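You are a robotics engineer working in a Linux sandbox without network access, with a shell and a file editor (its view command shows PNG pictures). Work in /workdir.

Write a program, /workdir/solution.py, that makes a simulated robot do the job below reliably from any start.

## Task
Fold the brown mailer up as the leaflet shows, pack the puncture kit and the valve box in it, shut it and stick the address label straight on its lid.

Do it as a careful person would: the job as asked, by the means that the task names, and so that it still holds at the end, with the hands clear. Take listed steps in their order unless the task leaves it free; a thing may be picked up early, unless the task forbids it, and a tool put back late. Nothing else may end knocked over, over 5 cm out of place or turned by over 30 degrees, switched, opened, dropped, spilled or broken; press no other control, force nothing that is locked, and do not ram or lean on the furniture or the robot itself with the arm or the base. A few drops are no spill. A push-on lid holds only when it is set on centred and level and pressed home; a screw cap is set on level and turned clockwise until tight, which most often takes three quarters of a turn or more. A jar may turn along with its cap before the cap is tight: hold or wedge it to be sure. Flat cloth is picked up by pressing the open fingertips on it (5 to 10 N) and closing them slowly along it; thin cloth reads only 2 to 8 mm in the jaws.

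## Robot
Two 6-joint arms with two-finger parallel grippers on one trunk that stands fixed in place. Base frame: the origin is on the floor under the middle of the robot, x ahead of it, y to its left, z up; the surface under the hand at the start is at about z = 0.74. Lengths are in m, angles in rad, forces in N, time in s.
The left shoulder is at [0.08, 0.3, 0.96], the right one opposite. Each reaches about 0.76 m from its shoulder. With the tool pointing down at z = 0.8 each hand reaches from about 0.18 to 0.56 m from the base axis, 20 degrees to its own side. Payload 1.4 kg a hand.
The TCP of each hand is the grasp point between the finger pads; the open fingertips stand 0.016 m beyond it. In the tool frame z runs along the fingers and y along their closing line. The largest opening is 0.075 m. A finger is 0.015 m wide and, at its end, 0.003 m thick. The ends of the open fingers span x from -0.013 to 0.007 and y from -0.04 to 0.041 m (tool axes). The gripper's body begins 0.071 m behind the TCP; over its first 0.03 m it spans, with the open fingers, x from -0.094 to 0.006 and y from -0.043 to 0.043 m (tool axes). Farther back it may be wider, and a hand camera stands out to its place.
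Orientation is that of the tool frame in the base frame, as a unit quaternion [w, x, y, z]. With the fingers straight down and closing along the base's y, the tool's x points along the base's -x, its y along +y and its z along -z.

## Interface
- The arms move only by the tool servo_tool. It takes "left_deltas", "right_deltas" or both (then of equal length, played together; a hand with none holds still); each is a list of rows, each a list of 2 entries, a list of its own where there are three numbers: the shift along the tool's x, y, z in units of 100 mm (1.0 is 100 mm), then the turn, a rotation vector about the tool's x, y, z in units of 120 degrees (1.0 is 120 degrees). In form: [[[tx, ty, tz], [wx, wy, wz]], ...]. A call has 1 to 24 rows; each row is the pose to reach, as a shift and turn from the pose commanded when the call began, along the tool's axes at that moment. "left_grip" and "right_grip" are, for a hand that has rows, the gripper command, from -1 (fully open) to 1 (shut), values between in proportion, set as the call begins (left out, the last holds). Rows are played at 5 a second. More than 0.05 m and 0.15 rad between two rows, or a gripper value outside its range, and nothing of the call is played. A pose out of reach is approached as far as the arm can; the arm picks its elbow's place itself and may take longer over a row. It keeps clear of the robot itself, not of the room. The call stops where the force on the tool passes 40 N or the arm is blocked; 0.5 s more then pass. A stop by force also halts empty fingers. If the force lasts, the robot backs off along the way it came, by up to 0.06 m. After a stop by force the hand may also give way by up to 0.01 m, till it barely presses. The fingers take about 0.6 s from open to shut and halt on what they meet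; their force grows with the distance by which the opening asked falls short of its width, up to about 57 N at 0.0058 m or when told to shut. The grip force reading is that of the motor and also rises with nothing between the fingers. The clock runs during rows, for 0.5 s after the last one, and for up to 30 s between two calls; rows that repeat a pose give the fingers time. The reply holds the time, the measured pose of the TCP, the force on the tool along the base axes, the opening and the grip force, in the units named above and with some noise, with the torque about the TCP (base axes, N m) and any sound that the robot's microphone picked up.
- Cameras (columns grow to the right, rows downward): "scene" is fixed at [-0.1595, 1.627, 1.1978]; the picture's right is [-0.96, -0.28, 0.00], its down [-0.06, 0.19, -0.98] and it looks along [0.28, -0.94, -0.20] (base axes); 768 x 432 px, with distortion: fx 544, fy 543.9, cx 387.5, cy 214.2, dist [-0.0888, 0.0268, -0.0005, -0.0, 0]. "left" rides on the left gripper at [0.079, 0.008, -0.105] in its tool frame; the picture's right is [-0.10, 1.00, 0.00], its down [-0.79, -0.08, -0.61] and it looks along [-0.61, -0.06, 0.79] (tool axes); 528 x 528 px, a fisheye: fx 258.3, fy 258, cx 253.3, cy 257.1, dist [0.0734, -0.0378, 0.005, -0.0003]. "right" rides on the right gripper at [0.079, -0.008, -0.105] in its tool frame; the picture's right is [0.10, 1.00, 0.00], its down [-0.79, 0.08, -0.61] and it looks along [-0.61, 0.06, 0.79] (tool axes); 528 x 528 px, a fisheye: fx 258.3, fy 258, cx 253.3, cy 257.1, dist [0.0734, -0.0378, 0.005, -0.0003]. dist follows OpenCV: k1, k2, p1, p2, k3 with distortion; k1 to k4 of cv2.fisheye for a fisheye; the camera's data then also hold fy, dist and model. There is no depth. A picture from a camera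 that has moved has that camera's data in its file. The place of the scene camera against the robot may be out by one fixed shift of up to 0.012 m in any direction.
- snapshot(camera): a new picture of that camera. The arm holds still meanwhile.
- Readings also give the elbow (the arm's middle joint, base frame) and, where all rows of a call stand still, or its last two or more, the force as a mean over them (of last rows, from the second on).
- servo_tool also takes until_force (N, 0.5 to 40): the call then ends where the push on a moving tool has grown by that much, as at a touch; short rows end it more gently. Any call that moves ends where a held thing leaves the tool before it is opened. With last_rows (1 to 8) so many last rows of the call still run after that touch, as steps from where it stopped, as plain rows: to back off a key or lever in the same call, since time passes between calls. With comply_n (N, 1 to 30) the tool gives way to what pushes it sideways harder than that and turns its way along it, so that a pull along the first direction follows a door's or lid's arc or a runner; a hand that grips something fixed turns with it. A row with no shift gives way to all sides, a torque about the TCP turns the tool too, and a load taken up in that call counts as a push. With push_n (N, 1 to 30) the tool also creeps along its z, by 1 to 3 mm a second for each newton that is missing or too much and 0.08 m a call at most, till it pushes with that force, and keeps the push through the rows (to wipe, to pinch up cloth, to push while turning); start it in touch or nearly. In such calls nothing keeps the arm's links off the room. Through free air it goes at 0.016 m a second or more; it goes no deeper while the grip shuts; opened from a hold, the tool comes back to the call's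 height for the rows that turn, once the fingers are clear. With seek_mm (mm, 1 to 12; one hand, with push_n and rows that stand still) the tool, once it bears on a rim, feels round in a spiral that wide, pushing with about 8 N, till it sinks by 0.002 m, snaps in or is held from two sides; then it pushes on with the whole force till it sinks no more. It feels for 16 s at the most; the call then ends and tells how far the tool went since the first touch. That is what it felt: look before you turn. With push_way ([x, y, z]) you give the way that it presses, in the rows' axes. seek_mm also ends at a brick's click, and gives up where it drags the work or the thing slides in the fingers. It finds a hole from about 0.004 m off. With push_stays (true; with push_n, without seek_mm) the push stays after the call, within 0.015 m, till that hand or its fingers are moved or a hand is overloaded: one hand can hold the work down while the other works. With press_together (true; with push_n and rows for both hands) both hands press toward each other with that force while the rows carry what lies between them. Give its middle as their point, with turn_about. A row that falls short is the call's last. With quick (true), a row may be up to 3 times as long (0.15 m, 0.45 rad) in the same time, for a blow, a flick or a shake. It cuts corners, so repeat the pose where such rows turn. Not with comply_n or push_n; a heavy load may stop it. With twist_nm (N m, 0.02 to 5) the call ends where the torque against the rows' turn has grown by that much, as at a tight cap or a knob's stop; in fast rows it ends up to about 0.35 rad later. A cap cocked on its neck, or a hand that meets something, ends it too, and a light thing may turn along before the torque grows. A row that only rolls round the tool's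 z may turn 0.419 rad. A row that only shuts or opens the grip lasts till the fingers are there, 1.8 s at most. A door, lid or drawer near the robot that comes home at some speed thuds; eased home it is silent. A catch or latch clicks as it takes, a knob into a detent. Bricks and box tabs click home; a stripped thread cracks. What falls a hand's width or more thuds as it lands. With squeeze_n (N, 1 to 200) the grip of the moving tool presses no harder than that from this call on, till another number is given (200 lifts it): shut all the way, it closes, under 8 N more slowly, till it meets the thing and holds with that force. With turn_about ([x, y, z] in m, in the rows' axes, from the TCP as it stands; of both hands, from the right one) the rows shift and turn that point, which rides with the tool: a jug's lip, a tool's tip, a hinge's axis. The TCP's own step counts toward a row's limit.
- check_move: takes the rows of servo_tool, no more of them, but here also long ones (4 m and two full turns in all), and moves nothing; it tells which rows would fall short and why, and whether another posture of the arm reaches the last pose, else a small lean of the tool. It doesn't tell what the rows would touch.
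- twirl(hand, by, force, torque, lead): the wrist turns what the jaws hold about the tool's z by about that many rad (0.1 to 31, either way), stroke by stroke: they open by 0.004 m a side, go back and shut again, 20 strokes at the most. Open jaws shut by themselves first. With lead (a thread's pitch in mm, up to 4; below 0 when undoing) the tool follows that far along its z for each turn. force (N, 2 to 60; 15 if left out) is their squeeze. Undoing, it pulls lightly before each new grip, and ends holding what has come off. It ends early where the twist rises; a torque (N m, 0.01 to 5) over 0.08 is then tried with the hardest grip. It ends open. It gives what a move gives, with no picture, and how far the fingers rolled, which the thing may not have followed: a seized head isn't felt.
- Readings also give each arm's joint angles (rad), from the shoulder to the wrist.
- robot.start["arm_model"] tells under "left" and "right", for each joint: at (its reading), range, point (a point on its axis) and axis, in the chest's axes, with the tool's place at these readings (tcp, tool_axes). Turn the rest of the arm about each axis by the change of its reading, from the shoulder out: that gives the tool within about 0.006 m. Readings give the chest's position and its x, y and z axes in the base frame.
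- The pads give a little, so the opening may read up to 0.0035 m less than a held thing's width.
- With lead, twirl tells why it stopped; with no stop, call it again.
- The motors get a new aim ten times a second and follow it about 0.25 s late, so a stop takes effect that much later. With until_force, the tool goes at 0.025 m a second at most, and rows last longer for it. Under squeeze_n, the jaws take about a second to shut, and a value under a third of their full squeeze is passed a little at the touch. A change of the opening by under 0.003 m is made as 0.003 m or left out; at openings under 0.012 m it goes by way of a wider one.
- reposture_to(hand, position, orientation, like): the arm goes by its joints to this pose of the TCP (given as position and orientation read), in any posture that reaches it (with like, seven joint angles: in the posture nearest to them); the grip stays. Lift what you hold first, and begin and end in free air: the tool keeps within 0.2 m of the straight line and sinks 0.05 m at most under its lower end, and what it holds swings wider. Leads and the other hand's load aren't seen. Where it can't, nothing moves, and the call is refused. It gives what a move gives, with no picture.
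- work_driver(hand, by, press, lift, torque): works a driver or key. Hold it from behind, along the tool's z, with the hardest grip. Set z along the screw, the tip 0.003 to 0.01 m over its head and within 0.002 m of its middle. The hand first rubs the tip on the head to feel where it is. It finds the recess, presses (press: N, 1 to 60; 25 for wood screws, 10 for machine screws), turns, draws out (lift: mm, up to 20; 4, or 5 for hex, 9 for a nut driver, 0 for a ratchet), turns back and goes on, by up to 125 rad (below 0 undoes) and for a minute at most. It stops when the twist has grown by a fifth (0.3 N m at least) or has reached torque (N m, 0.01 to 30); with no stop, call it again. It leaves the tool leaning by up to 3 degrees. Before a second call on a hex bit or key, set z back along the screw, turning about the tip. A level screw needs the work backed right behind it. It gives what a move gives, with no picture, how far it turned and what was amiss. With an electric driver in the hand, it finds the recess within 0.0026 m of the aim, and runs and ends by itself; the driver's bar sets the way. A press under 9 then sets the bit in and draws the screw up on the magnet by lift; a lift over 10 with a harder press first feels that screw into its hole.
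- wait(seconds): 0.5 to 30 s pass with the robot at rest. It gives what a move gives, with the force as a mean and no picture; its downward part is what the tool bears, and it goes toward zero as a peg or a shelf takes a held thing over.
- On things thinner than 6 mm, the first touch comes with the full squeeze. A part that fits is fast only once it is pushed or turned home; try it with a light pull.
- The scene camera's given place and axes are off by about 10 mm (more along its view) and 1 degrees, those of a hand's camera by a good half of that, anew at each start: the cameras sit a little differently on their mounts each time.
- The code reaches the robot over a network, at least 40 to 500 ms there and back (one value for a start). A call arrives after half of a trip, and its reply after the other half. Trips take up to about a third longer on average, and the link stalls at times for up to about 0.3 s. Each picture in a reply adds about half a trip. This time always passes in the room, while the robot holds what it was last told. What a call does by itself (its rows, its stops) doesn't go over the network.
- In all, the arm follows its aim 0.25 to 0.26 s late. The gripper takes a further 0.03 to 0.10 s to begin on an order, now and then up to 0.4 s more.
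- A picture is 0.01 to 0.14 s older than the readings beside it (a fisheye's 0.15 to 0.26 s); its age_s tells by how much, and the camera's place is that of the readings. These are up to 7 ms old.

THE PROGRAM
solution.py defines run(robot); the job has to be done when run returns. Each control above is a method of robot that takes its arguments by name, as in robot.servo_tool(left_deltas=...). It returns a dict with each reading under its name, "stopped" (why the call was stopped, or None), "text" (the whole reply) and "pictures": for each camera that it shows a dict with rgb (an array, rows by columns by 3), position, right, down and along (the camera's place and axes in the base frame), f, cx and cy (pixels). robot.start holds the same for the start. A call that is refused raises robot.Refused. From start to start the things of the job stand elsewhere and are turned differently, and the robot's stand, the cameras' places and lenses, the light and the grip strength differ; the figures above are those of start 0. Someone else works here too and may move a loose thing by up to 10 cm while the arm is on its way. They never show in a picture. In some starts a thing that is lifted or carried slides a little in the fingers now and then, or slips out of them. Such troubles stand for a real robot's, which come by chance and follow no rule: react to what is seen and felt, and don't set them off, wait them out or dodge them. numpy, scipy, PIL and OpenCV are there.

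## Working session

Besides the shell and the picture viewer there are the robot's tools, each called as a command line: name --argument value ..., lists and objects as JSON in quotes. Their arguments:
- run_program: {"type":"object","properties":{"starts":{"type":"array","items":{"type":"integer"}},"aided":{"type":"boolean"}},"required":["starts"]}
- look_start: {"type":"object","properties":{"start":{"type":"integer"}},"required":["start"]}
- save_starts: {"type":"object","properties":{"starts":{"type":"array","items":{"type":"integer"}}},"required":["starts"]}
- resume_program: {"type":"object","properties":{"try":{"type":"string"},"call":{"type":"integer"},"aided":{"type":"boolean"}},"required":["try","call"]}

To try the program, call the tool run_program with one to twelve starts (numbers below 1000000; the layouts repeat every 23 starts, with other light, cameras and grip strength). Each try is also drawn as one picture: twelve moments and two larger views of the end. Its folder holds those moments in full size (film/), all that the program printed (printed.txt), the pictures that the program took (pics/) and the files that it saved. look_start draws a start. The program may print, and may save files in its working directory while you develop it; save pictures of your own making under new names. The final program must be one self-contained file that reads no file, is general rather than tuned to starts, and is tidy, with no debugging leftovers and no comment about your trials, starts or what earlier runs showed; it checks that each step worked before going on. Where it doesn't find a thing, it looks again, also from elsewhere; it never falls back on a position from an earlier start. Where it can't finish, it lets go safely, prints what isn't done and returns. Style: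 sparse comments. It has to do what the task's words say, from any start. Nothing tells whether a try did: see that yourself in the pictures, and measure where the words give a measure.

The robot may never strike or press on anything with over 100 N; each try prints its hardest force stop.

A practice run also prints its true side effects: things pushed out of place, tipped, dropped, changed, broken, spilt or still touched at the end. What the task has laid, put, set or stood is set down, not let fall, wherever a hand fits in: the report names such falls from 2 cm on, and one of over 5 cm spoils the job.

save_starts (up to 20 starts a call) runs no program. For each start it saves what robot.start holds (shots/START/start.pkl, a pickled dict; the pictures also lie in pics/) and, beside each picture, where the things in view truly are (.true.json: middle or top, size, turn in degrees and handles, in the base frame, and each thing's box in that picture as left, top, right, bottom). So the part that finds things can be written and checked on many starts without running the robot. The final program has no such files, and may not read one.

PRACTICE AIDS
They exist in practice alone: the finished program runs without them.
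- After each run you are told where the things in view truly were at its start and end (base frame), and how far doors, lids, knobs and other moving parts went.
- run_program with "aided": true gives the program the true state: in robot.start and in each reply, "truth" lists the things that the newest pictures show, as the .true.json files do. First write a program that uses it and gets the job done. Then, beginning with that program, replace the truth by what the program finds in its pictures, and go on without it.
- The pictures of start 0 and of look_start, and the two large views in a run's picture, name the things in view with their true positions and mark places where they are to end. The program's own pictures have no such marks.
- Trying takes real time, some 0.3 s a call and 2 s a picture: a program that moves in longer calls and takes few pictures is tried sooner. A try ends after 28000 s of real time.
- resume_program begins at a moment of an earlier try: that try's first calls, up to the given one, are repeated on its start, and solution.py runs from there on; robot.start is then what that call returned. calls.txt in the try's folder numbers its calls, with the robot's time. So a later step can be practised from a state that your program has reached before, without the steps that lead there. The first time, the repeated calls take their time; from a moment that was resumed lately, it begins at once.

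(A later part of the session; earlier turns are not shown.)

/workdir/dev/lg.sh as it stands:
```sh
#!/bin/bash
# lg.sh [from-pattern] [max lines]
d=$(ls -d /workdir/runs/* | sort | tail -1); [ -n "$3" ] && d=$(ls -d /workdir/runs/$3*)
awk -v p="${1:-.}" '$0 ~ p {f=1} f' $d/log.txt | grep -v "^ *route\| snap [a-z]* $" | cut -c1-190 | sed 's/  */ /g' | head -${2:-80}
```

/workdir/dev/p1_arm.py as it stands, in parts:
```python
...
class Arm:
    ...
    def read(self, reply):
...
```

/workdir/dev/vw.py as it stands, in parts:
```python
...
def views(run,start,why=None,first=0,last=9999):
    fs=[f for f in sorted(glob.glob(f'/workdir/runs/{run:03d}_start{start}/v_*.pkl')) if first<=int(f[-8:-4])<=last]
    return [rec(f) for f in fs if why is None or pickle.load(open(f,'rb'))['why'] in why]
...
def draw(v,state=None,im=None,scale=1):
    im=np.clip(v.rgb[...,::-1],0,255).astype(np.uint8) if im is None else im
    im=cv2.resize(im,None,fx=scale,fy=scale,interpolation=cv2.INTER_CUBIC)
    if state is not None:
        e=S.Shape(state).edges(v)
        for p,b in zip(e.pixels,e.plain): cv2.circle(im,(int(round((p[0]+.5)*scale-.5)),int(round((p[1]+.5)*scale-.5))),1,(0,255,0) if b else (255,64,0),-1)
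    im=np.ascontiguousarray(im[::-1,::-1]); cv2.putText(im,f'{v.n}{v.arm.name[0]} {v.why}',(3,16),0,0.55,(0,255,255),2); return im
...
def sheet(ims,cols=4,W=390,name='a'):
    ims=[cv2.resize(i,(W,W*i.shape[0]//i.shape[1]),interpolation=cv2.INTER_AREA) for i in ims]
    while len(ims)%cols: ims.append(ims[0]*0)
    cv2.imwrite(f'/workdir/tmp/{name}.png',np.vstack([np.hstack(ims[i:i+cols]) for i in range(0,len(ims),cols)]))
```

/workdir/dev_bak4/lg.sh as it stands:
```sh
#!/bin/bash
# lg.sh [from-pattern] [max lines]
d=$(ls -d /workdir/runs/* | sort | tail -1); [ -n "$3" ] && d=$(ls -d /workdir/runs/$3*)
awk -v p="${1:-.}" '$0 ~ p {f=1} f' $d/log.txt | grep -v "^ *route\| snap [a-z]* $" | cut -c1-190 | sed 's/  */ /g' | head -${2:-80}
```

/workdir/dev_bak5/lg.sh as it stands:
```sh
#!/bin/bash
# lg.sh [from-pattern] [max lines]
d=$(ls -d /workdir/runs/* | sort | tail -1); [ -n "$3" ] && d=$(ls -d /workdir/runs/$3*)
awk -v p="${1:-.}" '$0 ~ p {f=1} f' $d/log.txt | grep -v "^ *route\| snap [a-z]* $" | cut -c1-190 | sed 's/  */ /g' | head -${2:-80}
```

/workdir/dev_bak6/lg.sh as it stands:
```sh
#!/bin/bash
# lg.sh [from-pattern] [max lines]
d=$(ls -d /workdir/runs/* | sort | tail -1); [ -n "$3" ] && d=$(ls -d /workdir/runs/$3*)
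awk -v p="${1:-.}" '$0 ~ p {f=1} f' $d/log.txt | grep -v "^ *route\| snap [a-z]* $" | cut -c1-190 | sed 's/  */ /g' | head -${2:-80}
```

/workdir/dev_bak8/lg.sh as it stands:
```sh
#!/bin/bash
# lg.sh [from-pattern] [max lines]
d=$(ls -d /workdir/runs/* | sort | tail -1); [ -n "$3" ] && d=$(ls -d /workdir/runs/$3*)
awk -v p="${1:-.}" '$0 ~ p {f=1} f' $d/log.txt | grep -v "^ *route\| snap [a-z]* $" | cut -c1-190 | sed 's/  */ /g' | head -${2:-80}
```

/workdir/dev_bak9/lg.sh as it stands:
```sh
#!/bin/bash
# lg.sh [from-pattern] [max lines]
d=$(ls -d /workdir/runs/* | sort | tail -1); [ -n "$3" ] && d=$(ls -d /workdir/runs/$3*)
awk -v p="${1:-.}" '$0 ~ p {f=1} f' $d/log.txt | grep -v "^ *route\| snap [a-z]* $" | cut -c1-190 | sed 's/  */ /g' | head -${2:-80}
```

View /workdir/runs/075_start5/film.png

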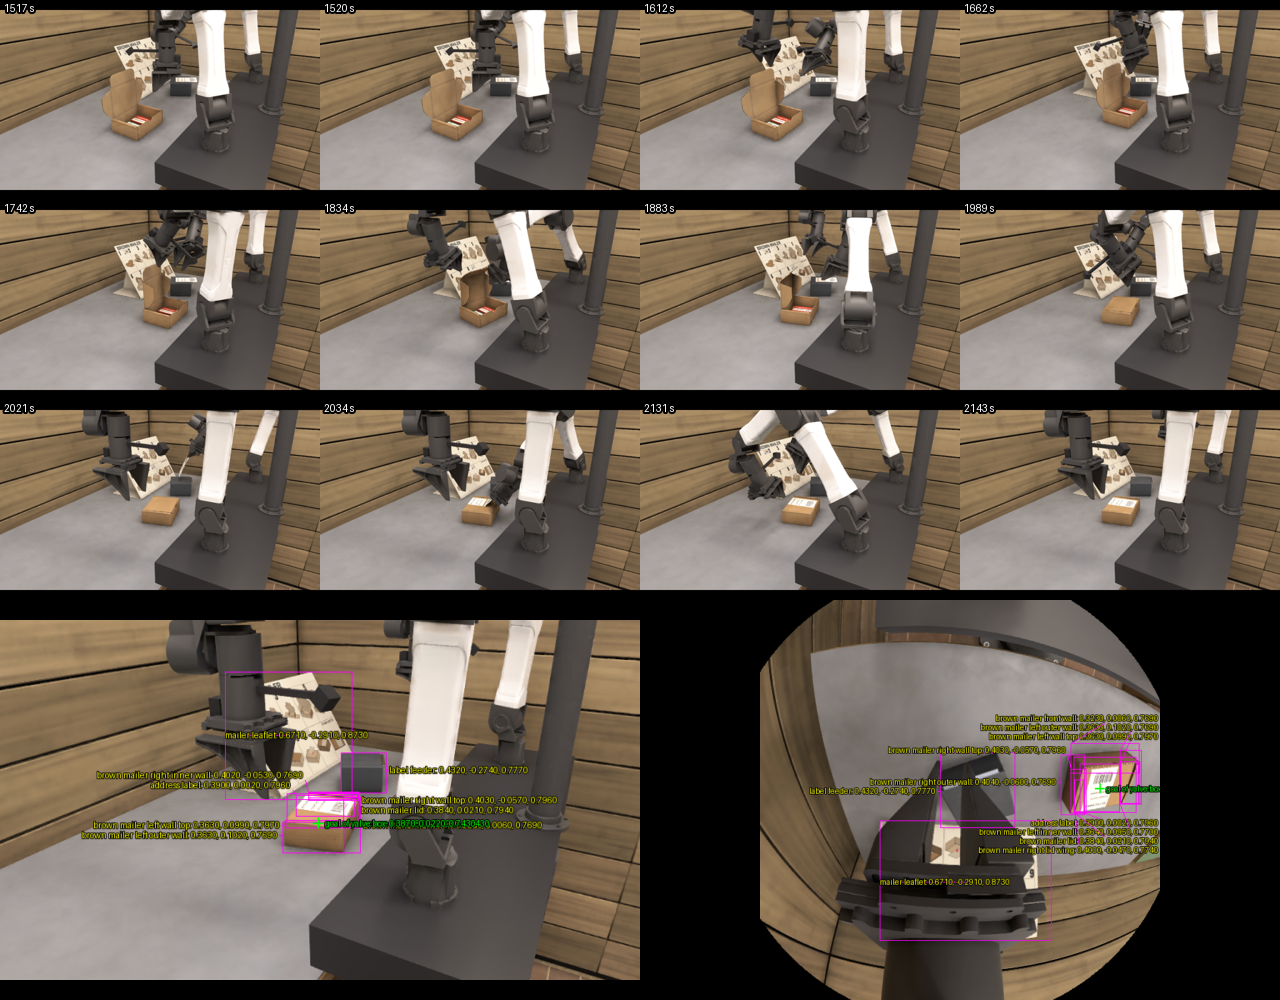

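```bash
cd /workdir/dev; ./lg.sh "PLAN Shut" 125 075 | cut -c1-170 | grep -v "amiss\|^{"
```

```text
PLAN Shut lid 19.6 left [1, 0, 40] seat 
774 r [ 322.9 -203.2 228.4] e [ 1.4 2.6 -1.6] F [0. 2. 1.] g 40.3/0 
775 l [ 10.7 -40.2 235.5] e [ 6.1 -112.7 27.6] F [-1. -2. -2.] g 46.4/0 w[ 17.2 14.2 -19.7] 
776 l [ 5.9 72. 208.2] e [ 1.3 -0.5 0.3] F [-1. -4. -0.] g 46.4/0 
 fit 0.99 [151] off [-2.5 3.7] 0.8 {'top_r': (90, 93), 'inner_r': (90, 87), 'top_l': (90, 82), 'inner_l': (90, 98), 'wing_l': (101, 98)}
778 l [ 5.7 73. 208.9] e [1.1 0.6 1. ] F [1. 3. 0.] g 46.4/0 
779 l [ 5. 64.6 196.4] e [ 0.4 1.8 -1.3] F [2. 3. 0.] g 46.4/0 lid=1
780 l [ 5.8 42.7 185.9] e [ 1.2 2. -0.8] F [-0. 3. 1.] g 46.4/0 tuck=61 lid=8 back=91
781 l [ 5.9 32.4 174.3] e [1.3 1.9 0.8] F [0. 2. 3.] g 46.6/1 tuck=79 lid=11
782 l [ 6.2 28.7 162.7] e [1.6 1.9 2.1] F [0. 1. 4.] g 46.6/1 tuck=98 lid=14
783 l [ 5.3 28.1 151.1] e [0.7 0.3 1.9] F [ 0. -1. 6.] g 46.6/1 tuck=116 lid=17
784 l [ 3.9 33.4 141.8] e [-0.7 5.5 -7.3] F [1. 0. 3.] g 32.4/2 mailer=(387, 20, 741, -75, 0) kit=(393, -8, 751, -166, 0) box=(380, 50, 751, 14, 0) tuck=140 lid=8
785 l [ 4.6 30.1 140.8] e [ 0. 7.2 -3.1] F [1. 4. 3.] g 32.6/2 w[ 1.4 -0.2 0.2] tuck=139 lid=10
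786 l [ 4.9 16.6 134.8] e [ 0.3 8. -1.3] F [4. 4. 4.] g 32.6/2 w[ 1.5 -0.5 0.1] lid=20
787 l [ 4.6 1.6 126.6] e [0. 5.9 0.8] F [0. 2. 3.] g 32.6/3 mailer=(384, 20, 741, -75, 0) kit=(390, -8, 751, -166, 0) box=(376, 50, 751, 14, 0) lid=30
788 l [ 4.7 -9. 116.5] e [0.1 6.1 2.9] F [2. 2. 4.] g 32.8/3 lid=40
789 l [ 4.5 -20.1 101.6] e [-0.1 3.6 1.9] F [-0. -0. 4.] g 32.8/3 kit=(390, -9, 751, -166, 0) lid=52
790 l [ 4.3 -27.6 85.6] e [-0.3 2.2 1.1] F [-0. 2. 3.] g 32.8/3 tuck=138 lid=64
791 l [ 4.3 -31.7 70.2] e [-0.3 1.6 1.7] F [1. 1. 4.] g 32.8/3 kit=(389, -9, 751, -166, 0) lid=74
792 l [ 3.9 -35. 72.7] e [-0.7 2.9 0.4] F [-1. -0. -0.] g 40.3/2 mailer=(384, 21, 741, -75, 0) kit=(389, -8, 751, -166, 0) box=(376, 51, 751, 14, 0) tuck=123 lid=75
793 l [ 3. -42. 70.2] e [-1.6 1.6 -1.9] F [-1. -1. 2.] g 49.1/0 tuck=98 lid=80
794 l [ 3.2 -45.6 69.1] e [-1.4 3.8 -2.8] F [-1. -1. 3.] g 58.3/0 tuck=94 lid=85 front=89
795 l [ 4.1 -48.4 63. ] e [-0.5 6.8 2.5] F [-4. -1. 14.] g 68.2/0 w[ 1.1 -0.6 0.9] mailer=(382, 22, 741, -75, 0) kit=(387, -7, 751, -166, 0) box=(374, 52, 751, 14, 0) tuc
797 l [ 4.6 -49.9 63.1] e [0. 5.3 2.7] F [-3. 0. 13.] g 74.9/0 w[ 1.2 -0.7 0.7] mailer=(384, 21, 741, -75, 0) kit=(389, -7, 751, -166, 0) box=(375, 52, 751, 14, 0) tuck=8
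798 l [-33.1 -54.6 107.5] e [0.8 0.6 1.1] F [ 1. 1. -0.] g 75.1/0 box=(375, 51, 751, 14, 0) tuck=96 lid=83
799 l [-100.1 8.6 208.2] e [-0.6 1. -0.1] F [ 1. 1. -1.] g 75.1/0 
801 r [ 195.6 -105.4 213.1] e [213.5 4.5 0.2] F [ 1. -3. -2.] g 40.3/0 w[-10.2 3.3 -71.4] 
802 r [ -19.3 -107.8 211.3] e [-1.4 2.1 -1.5] F [ 1. -0. 0.] g 40.3/0 
 SEEN 0.98 [381.1 24.2 -74.7] {'lid': 84, 'tuck': 100} off [-2.9 3.2] 0.3 {'tuck': (100, 96), 'top_r': (90, 93), 'inner_r': (90, 87), 'top_l': (90, 82), 'inner_l': (90, 9
MARK m31 804
PLAN Dab lid 24.9 left (90, 0, 0) seat 
805 r [ 210.4 -104.8 215.2] e [-111.6 98.4 -14.8] F [-0. 4. 1.] g 40.3/0 w[ 7.1 -3.8 71.8] 
806 r [ 321.9 -201. 228.5] e [-0.2 2.1 -1.5] F [ 1. 2. -0.] g 40.3/0 
807 l [ 0.4 -45. 83.6] e [0.4 0. 0.6] F [-3. -1. 1.] g 70.0/0 
 fit 0.85 [231] off [-3.1 2.4] 0.2 {'tuck': (100, 96), 'top_r': (90, 93), 'inner_r': (90, 87), 'top_l': (90, 82), 'inner_l': (90, 98), 'wing_l': (101, 98)}
809 l [ 1.2 -45.1 82.9] e [ 1.2 -0.1 -0.1] F [-2. -1. -1.] g 70.0/0 
810 l [ 2.3 -45.5 57. ] e [ 2.3 -0.5 -1. ] F [ 1. -0. 12.] g 69.8/0 tuck=88 lid=91
811 l [ 0.4 -45.4 65.5] e [ 0.4 -0.4 -1.5] F [ 1. -0. -1.] g 70.0/0 tuck=91 lid=88
812 l [ 0.6 -45.3 84.6] e [ 0.6 -0.3 -2.4] F [-0. -1. -2.] g 70.0/0 
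813 l [-51.6 -39.1 133.9] e [ -8.7 -17.7 -45.5] F [2. 2. 1.] g 70.0/0 w[-24.3 33.7 57.1] 
814 l [-43. -20.8 178.5] e [-0.1 0.6 -0.9] F [ 1. 1. -0.] g 70.0/0 
816 r [ 71.6 16.8 169. ] e [ 1.4 1.1 -0.4] F [-0. -2. 0.] g 40.3/0 
 SEEN 0.96 [381.2 24.6 -74.6] {'lid': 88} off [-2.8 3.6] 0.4 {'tuck': (100, 91), 'top_r': (90, 93), 'inner_r': (90, 87), 'top_l': (90, 82), 'inner_l': (90, 98), 'wing_l':
MARK m32 818
PLAN Label label 22.9 right ['[-1, 0, -10]', 30, 45] seat [ 3. 22. 61.] (0, 40, -30)
819 l [-217.4 12.5 196.8] e [116.2 36.2 -33.2] F [-1. -1. -3.] g 70.0/0 w[ 7.8 -19. -55.7] 
820 l [-333.2 -22.7 230.2] e [0.4 1. 0.2] F [ 1. -0. -2.] g 70.0/0 
821 r [231.7 -48.3 133.5] e [-90.4 63.7 13.5] F [-0. 2. 0.] g 36.4/0 w[ -0.4 41.2 -45. ] 
822 r [ 323.3 -110.7 120.8] e [1.1 1.3 0.9] F [-0. -0. 0.] g 36.4/0 
 label 0.9743589743589743 [ 406.3 -283.5 815.2] -62.61617352769021
824 r [ 320.5 -107.6 93.7] e [ 0.4 -1.6 -1.4] F [-0. 1. 2.] g 36.4/0 
 label 0.9146341463414634 [ 406.8 -282.8 815.5] -62.600249849191336
826 r [318.6 -95.2 72.5] e [ 1.3 -0.6 -0.9] F [ 0. -2. 0.] g 36.4/0 
827 r [316.6 -93. 74.4] e [-0.7 1.6 1. ] F [ 0. -0. -2.] g 36.4/0 
828 r [316.5 -92.5 76.3] e [-0.7 2.1 2.9] F [-0. -0. -1.] g 36.4/0 
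829 r [314.3 -83.5 95. ] e [-0.7 0.3 0.6] F [ 1. -1. -2.] g 36.4/0 label=(412, -285, 826, -63, 0)
830 r [314.5 -84.3 95.4] e [-0.4 -0.4 1. ] F [-0. -0. -0.] g 0.2/50 label=(417, -282, 832, -63, 0)
831 r [308.2 -55.9 190.7] e [-0.8 0.1 -0.7] F [ 0. -0. -1.] g 0.2/51 label=(421, -278, 893, -63, 66)
834 r [ 23.4 0.1 174.2] e [-0.5 0. -1.1] F [ 1. -1. -0.] g 0.2/51 label=(410, 11, 878, -75, 55)
 fit 1.00 [222] off [-3.4 3.2] 0.3 {'tuck': (100, 91), 'top_r': (90, 93), 'inner_r': (90, 87), 'top_l': (90, 82), 'inner_l': (90, 98), 'wing_l': (101, 98)}
836 r [ 23.2 -0.5 143.3] e [-0.7 -0.6 0.1] F [0. 0. 1.] g 0.2/51 label=(409, 10, 848, -75, 55)
837 r [ 24.4 -32.8 74.7] e [0.5 0.9 3.1] F [-1. -1. 2.] g 0.2/51 mailer=(384, 21, 742, -75, 0) label=(396, 4, 810, -75, 1) lid=90 tuck=89
838 snap scene mailer=(384, 21, 741, -75, 0)
840 l [ 5. 24.5 70.9] e [ 2.4 2.5 -0.4] F [-3. -3. 1.] g 0.0/39 tuck=90
841 l [ 2.7 23.5 71. ] e [ 0.1 1.6 -0.3] F [ 0. -2. 0.] g 0.0/39 
 fit 0.77 [189] off [-3.4 3.1] 0.3 {'tuck': (100, 90), 'top_r': (90, 93), 'inner_r': (90, 87), 'top_l': (90, 82), 'inner_l': (90, 98), 'wing_l': (101, 98)}
843 l [ 3.1 23.9 71.2] e [ 0.5 1.9 -0.1] F [ 0. 1. -1.] g 0.0/40 mailer=(384, 21, 741, -76, 0)
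844 l [ 2.9 15.7 64.2] e [ 0.3 -6.3 2.8] F [-0. -0. 11.] g 0.0/39 w[-2. -1.4 -0. ] label=(396, 4, 809, -75, 2) lid=91 tuck=88
845 r [ 24.4 -33. 72.2] e [0.6 0.7 0.7] F [-0. 1. 0.] g 16.2/0 mailer=(383, 21, 741, -76, 0) label=(393, 3, 805, -75, 2)
846 r [ 23.5 -78.4 75.4] e [-0.4 -0.4 -1.9] F [-2. 2. -1.] g 16.2/0 label=(390, 2, 796, -75, 2)
847 r [ 321.4 -202.1 230.2] e [-0.5 0.8 0.2] F [-0. 0. -1.] g 16.2/0 
848 l [-15.4 29.5 82.3] e [ 1.2 -3.9 1.1] F [ 0. -0. -0.] g 0.0/39 
849 l [-16.7 2.7 184.1] e [ 0.3 -1.4 -1.9] F [ 0. 2. -1.] g 0.0/39 
851 r [193.9 -84.2 176.4] e [207.5 -0.5 15.1] F [ 0. -2. 1.] g 16.2/0 w[-22.1 1.3 -57.1] 
852 r [-14.2 -86.2 160.8] e [-0.6 -2.5 -0.6] F [1. 0. 1.] g 16.2/0 
 SEEN 0.92 [380.7 24.3 -75.1] {} off [-2.3 3.3] 0.9 {'lid': (87, 91), 'tuck': (100, 88), 'top_r': (90, 93), 'inner_r': (90, 87), 'top_l': (90, 82), 'inner_l': (90, 98), '
MARK m33 854
PLAN Dab label 23.9 left (90, 15, 0) seat 
855 r [209.7 -89.8 179.9] e [-113.8 111. -50.1] F [-0. -2. -1.] g 16.2/0 w[17.5 -4.1 58.8] 
856 r [ 323. -200. 229.3] e [-0.4 0.8 -0.7] F [-1. 0. -1.] g 16.2/0 
857 l [-25.8 21.2 127.8] e [-43.8 -32.6 43.3] F [-4. -3. -0.] g 43.7/0 w[-12.4 -5. -63.4] 
858 l [17.8 52.8 85.5] e [-0.2 -1. 1. ] F [-3. -3. -0.] g 43.7/0 
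 fit 0.85 [202] off [-2.5 3.2] 0.9 {'lid': (87, 91), 'tuck': (100, 88), 'top_r': (90, 93), 'inner_r': (90, 87), 'top_l': (90, 82), 'inner_l': (90, 98), 'wing_l': (101, 98
860 l [17.6 53.4 85.6] e [-0.4 -0.4 1. ] F [-5. -3. 0.] g 43.7/0 
861 l [18.7 53.3 61.4] e [ 0.7 -0.4 1.9] F [-2. -0. 11.] g 43.6/0 
862 l [17.7 53.1 65.5] e [-0.3 -0.7 -3.1] F [-1. -0. -1.] g 43.7/0 
863 l [17. 34.1 61.1] e [-1. -0.7 1.5] F [-1. 0. 11.] g 43.6/0 
864 l [15. 33. 65.2] e [-3. -1.8 -3.4] F [-1. 0. -2.] g 43.7/0 
865 l [17.6 14.6 60.8] e [-0.4 -1.2 1.2] F [-1. 0. 11.] g 43.6/0 
866 l [14.8 13.4 64.3] e [-3.2 -2.4 -4.3] F [ 0. 1. -2.] g 43.7/0 
867 l [17.3 -4.5 60. ] e [-0.7 -0.3 0.4] F [ 1. 0. 11.] g 43.6/0 
868 l [16. -5.5 64.9] e [-2. -1.3 -3.7] F [ 0. 0. -0.] g 43.7/0 
869 l [ 17.4 -23.9 59.5] e [-0.6 -0.7 -0. ] F [-2. 0. 11.] g 43.6/0 
870 l [ 14.9 -25.5 65.5] e [-3.1 -2.3 -3. ] F [-1. -0. -2.] g 43.7/0 
871 l [ 17. -42.6 59.1] e [-1. -0.4 -0.4] F [ 1. 1. 12.] g 43.6/0 
872 l [ 15. -43.5 64.1] e [-3. -1.3 -4.4] F [-1. 0. -2.] g 43.7/0 
873 l [ 16.7 -42.8 86.5] e [-1.3 -0.6 -2. ] F [ 0. 0. -1.] g 43.7/0 
874 l [-104.6 57.6 123.5] e [-0.8 -0.7 -0.1] F [-1. -1. -1.] g 43.7/0 
876 r [ 36.4 23.4 182. ] e [-0.4 -1.6 0.4] F [ 1. -3. -1.] g 16.2/0 
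 SEEN 0.91 [380.4 24.3 -75.1] {} off [-2.6 3.3] 0.9 {'lid': (86, 91), 'tuck': (100, 88), 'top_r': (90, 93), 'inner_r': (90, 87), 'top_l': (90, 82), 'inner_l': (90, 98), '
MARK m34 878
879 l [-104.4 58.3 123.7] e [-0.8 -0.1 0.1] F [-0. -2. 0.] g 43.7/0 
880 r [ 36.2 23.7 182.2] e [-0.6 -1.4 0.6] F [ 1. -2. 0.] g 16.2/0 
881 l [-332.6 -27.8 229.8] e [ 0.9 -2.1 -0.2] F [ 0. 1. -0.] g 43.7/0 
882 r [ 322.1 -199.3 229.7] e [-1.6 0.9 -0.3] F [-0. 1. 1.] g 16.2/0 
```

```bash
cd /workdir/dev; cat p6_survey.py; cat > /workdir/tmp/t1.py <<'EOF'
exec(open('/workdir/dev/vw.py').read())
V=views(75,5,first=822); ims=[]
for v in V:
    ims.append(draw(v))
sheet(ims,4,400)
print([(v.n,v.why) for v in V])
EOF
python3 /workdir/tmp/t1.py
```

```text
# ---------------------------------------------------------------- finding things

CELL = 0.004
MAP = np.stack(np.meshgrid(np.arange(0.1, 0.9, CELL), np.arange(-0.68, 0.68, CELL), [0.0], indexing="ij"), -1)[:, :, 0]
BOXES = {"puncture kit": ((0.095, 0.05, 0.016), 1), "valve box": ((0.085, 0.045, 0.016), -1)}
FEEDER = 0.075


def mosaic(views, images, z):
    """What the views' images show at the level z, cell by cell; masked where none does."""
    layers = []
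    for view, image in zip(views, images):
        pixels = view.project(MAP + z * UP)
        layers.append(np.ma.array(view.sample(image, pixels), mask=~view.inside(pixels)))
    return np.ma.median(np.ma.stack(layers), 0)


def rectangle(width, depth, y=0.0):
    return vec((1, -1), (1, 1), (-1, 1), (-1, -1)) * (width / 2, depth / 2) + (0, y)


def stamp(outlines, yaw, size):
    """Outlines turned by yaw, as cells round the middle of a square."""
    cells = np.zeros((2 * size + 1,) * 2, np.uint8)
    for outline in outlines:
        cv2.fillConvexPoly(cells, np.int32(16 * ((outline @ rz(-yaw)[:2, :2])[:, ::-1] / CELL + size)), 1, shift=4)
    return cells


def search(image, inner, outer, yaws, allowed=True):
    """For each yaw, best first: by how much the image is higher inside the inner outlines than in the rest of the outer, and where."""
    size, found = int(norm(np.vstack(outer)).max() / CELL) + 1, []
    for yaw in rad(yaws):
        inside = stamp(inner, yaw, size)
        ring = stamp(outer, yaw, size) & (1 - inside)
        score = cv2.filter2D(np.float32(image), -1, np.float32(inside / inside.sum() - ring / ring.sum()), borderType=cv2.BORDER_CONSTANT)
        k = np.unravel_index(np.where(allowed, score, -np.inf).argmax(), score.shape)
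        found.append((score[k], np.r_[MAP[k][:2], yaw]))
    return sorted(found, key=lambda hit: -hit[0])


def blank_poses(views):
    """The likeliest poses of the flat blank."""
    wider = [outline + 0.03 * np.sign(outline - outline.mean(0)) for outline in OUTLINES]
    votes = [cv2.resize(view.votes, view.clear.shape) for view in views]
    poses = []
    for score, pose in search(mosaic(views, votes, TABLE).filled(0), OUTLINES, wider, np.arange(-180, 180, 5)):
        if all(travel(pose, other) > 0.06 for other in poses):
            log("  blank", score)  # DEV
            poses.append(pose)
    return poses[:4]


def box_colour(view, name):
    return np.clip(BOXES[name][1] * view.red, 0, 0.35)


def find_box(views, name, table):
    """The box from the view that shows it best; glare may leave no more of its colour than an outline."""
    size, best = BOXES[name][0], (0, None)
    for view in views:
        colour = box_colour(view, name)
        pixels = np.argwhere(colour > 0.12)[:, ::-1]
        points = view.on_level(pixels, TABLE + size[2] / 2)
        keep = view.inside(pixels) & (table.distance(points) < 0.02)
        pixels, points, mask = pixels[keep], points[keep], np.zeros(colour.shape, np.uint8)
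        mask[pixels[:, 1], pixels[:, 0]] = 1
        parts = cv2.connectedComponents(cv2.dilate(mask, np.ones((5, 5))))[1][pixels[:, 1], pixels[:, 0]]
        for part in np.flatnonzero(np.bincount(parts) > 40):
            centre, sides, angle = cv2.minAreaRect(np.float32(points[parts == part, :2]))
            if 0.7 * size[0] < max(sides) < 1.7 * size[0] and 0.6 * size[1] < min(sides) < 2 * size[1]:
                block = Block(*centre, rad(angle + 90 * (sides[1] > sides[0])), size)
                share = block.trace(view, colour, 0.05, (10, 6, 4, 3))
                merit = (share - 0.5) / norm(block.centre - view.p) ** 2
                if merit > best[0]:
                    best = merit, block
    log("  box", name, best[0])  # DEV
    return best[1]


def find_label(views, table):
    glow = mosaic(views, [view.glow - np.median(view.glow) for view in views], TABLE + FEEDER).filled(0)
    score, pose = search(glow, [rectangle(0.076, 0.114)], [rectangle(0.116, 0.114, 0.026)], np.arange(-165, -14, 5),
                         table.distance(MAP + TABLE * UP) < 0.03)[0]
    log("  label", score)  # DEV
    return Block(*pose, (0.076, 0.114, 0), TABLE + FEEDER) if score > 0.45 else None


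def biggest(cells):
    _, parts, stats, _ = cv2.connectedComponentsWithStats(np.uint8(cells), connectivity=4)
    return (parts == 1 + stats[1:, cv2.CC_STAT_AREA].argmax()) if len(stats) > 1 else parts > 0


def find_table(views, shape):
    """The table, and the leaflet that stands on it."""
    apart_from = card_distance(shape, MAP + TABLE * UP)
    colour = [np.maximum(view.card / 4, np.abs(view.red) - 0.05) for view in views]
    grey = (mosaic(views, colour, TABLE).filled(1) < 0.04) & (MAP[..., 0] > 0.15)
    top = biggest(cv2.morphologyEx(np.uint8(grey), cv2.MORPH_OPEN, np.ones((9, 9))) | (apart_from < 0.012))
    points = MAP[top & grey]

    def bounds(yaw, points, share):
        return np.percentile((points @ rz(yaw))[:, :2], (share, 100 - share), 0)

    def block(yaw, low, high, height, floor):
        return Block(*rz(yaw)[:2, :2] @ (low + high) / 2, yaw, (*high - low, height), floor)

    yaw = min(rad(np.arange(-30, 31)), key=lambda yaw: np.diff(bounds(yaw, points, 0.5), axis=0).prod())
    table = block(yaw, *bounds(yaw, points, 0.5), 0, TABLE)
    hidden = biggest(cv2.morphologyEx(np.uint8(~top & (table.distance(MAP + TABLE * UP) < MM)), cv2.MORPH_OPEN, np.ones((17, 17))))
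    if not hidden.any():
        return table, None
    points = MAP[hidden]

    def foot_at(yaw):
        depth = points @ rz(yaw)[:, 0]
        return points[depth < depth.min() + 0.025]

    yaw = max(rad(np.arange(-40, 41, 2)), key=lambda yaw: len(foot_at(yaw)))
    low, high = bounds(yaw, foot_at(yaw), 0)
    return table, block(yaw, low, high + (0.15, 0), 0.28, TABLE)
[(823, 'sight'), (825, 'sight'), (833, 'peel'), (835, 'look'), (839, 'lay'), (842, 'look'), (850, 'inspect'), (853, 'inspect'), (859, 'look'), (875, 'inspect'), (877, 'inspect')]
```

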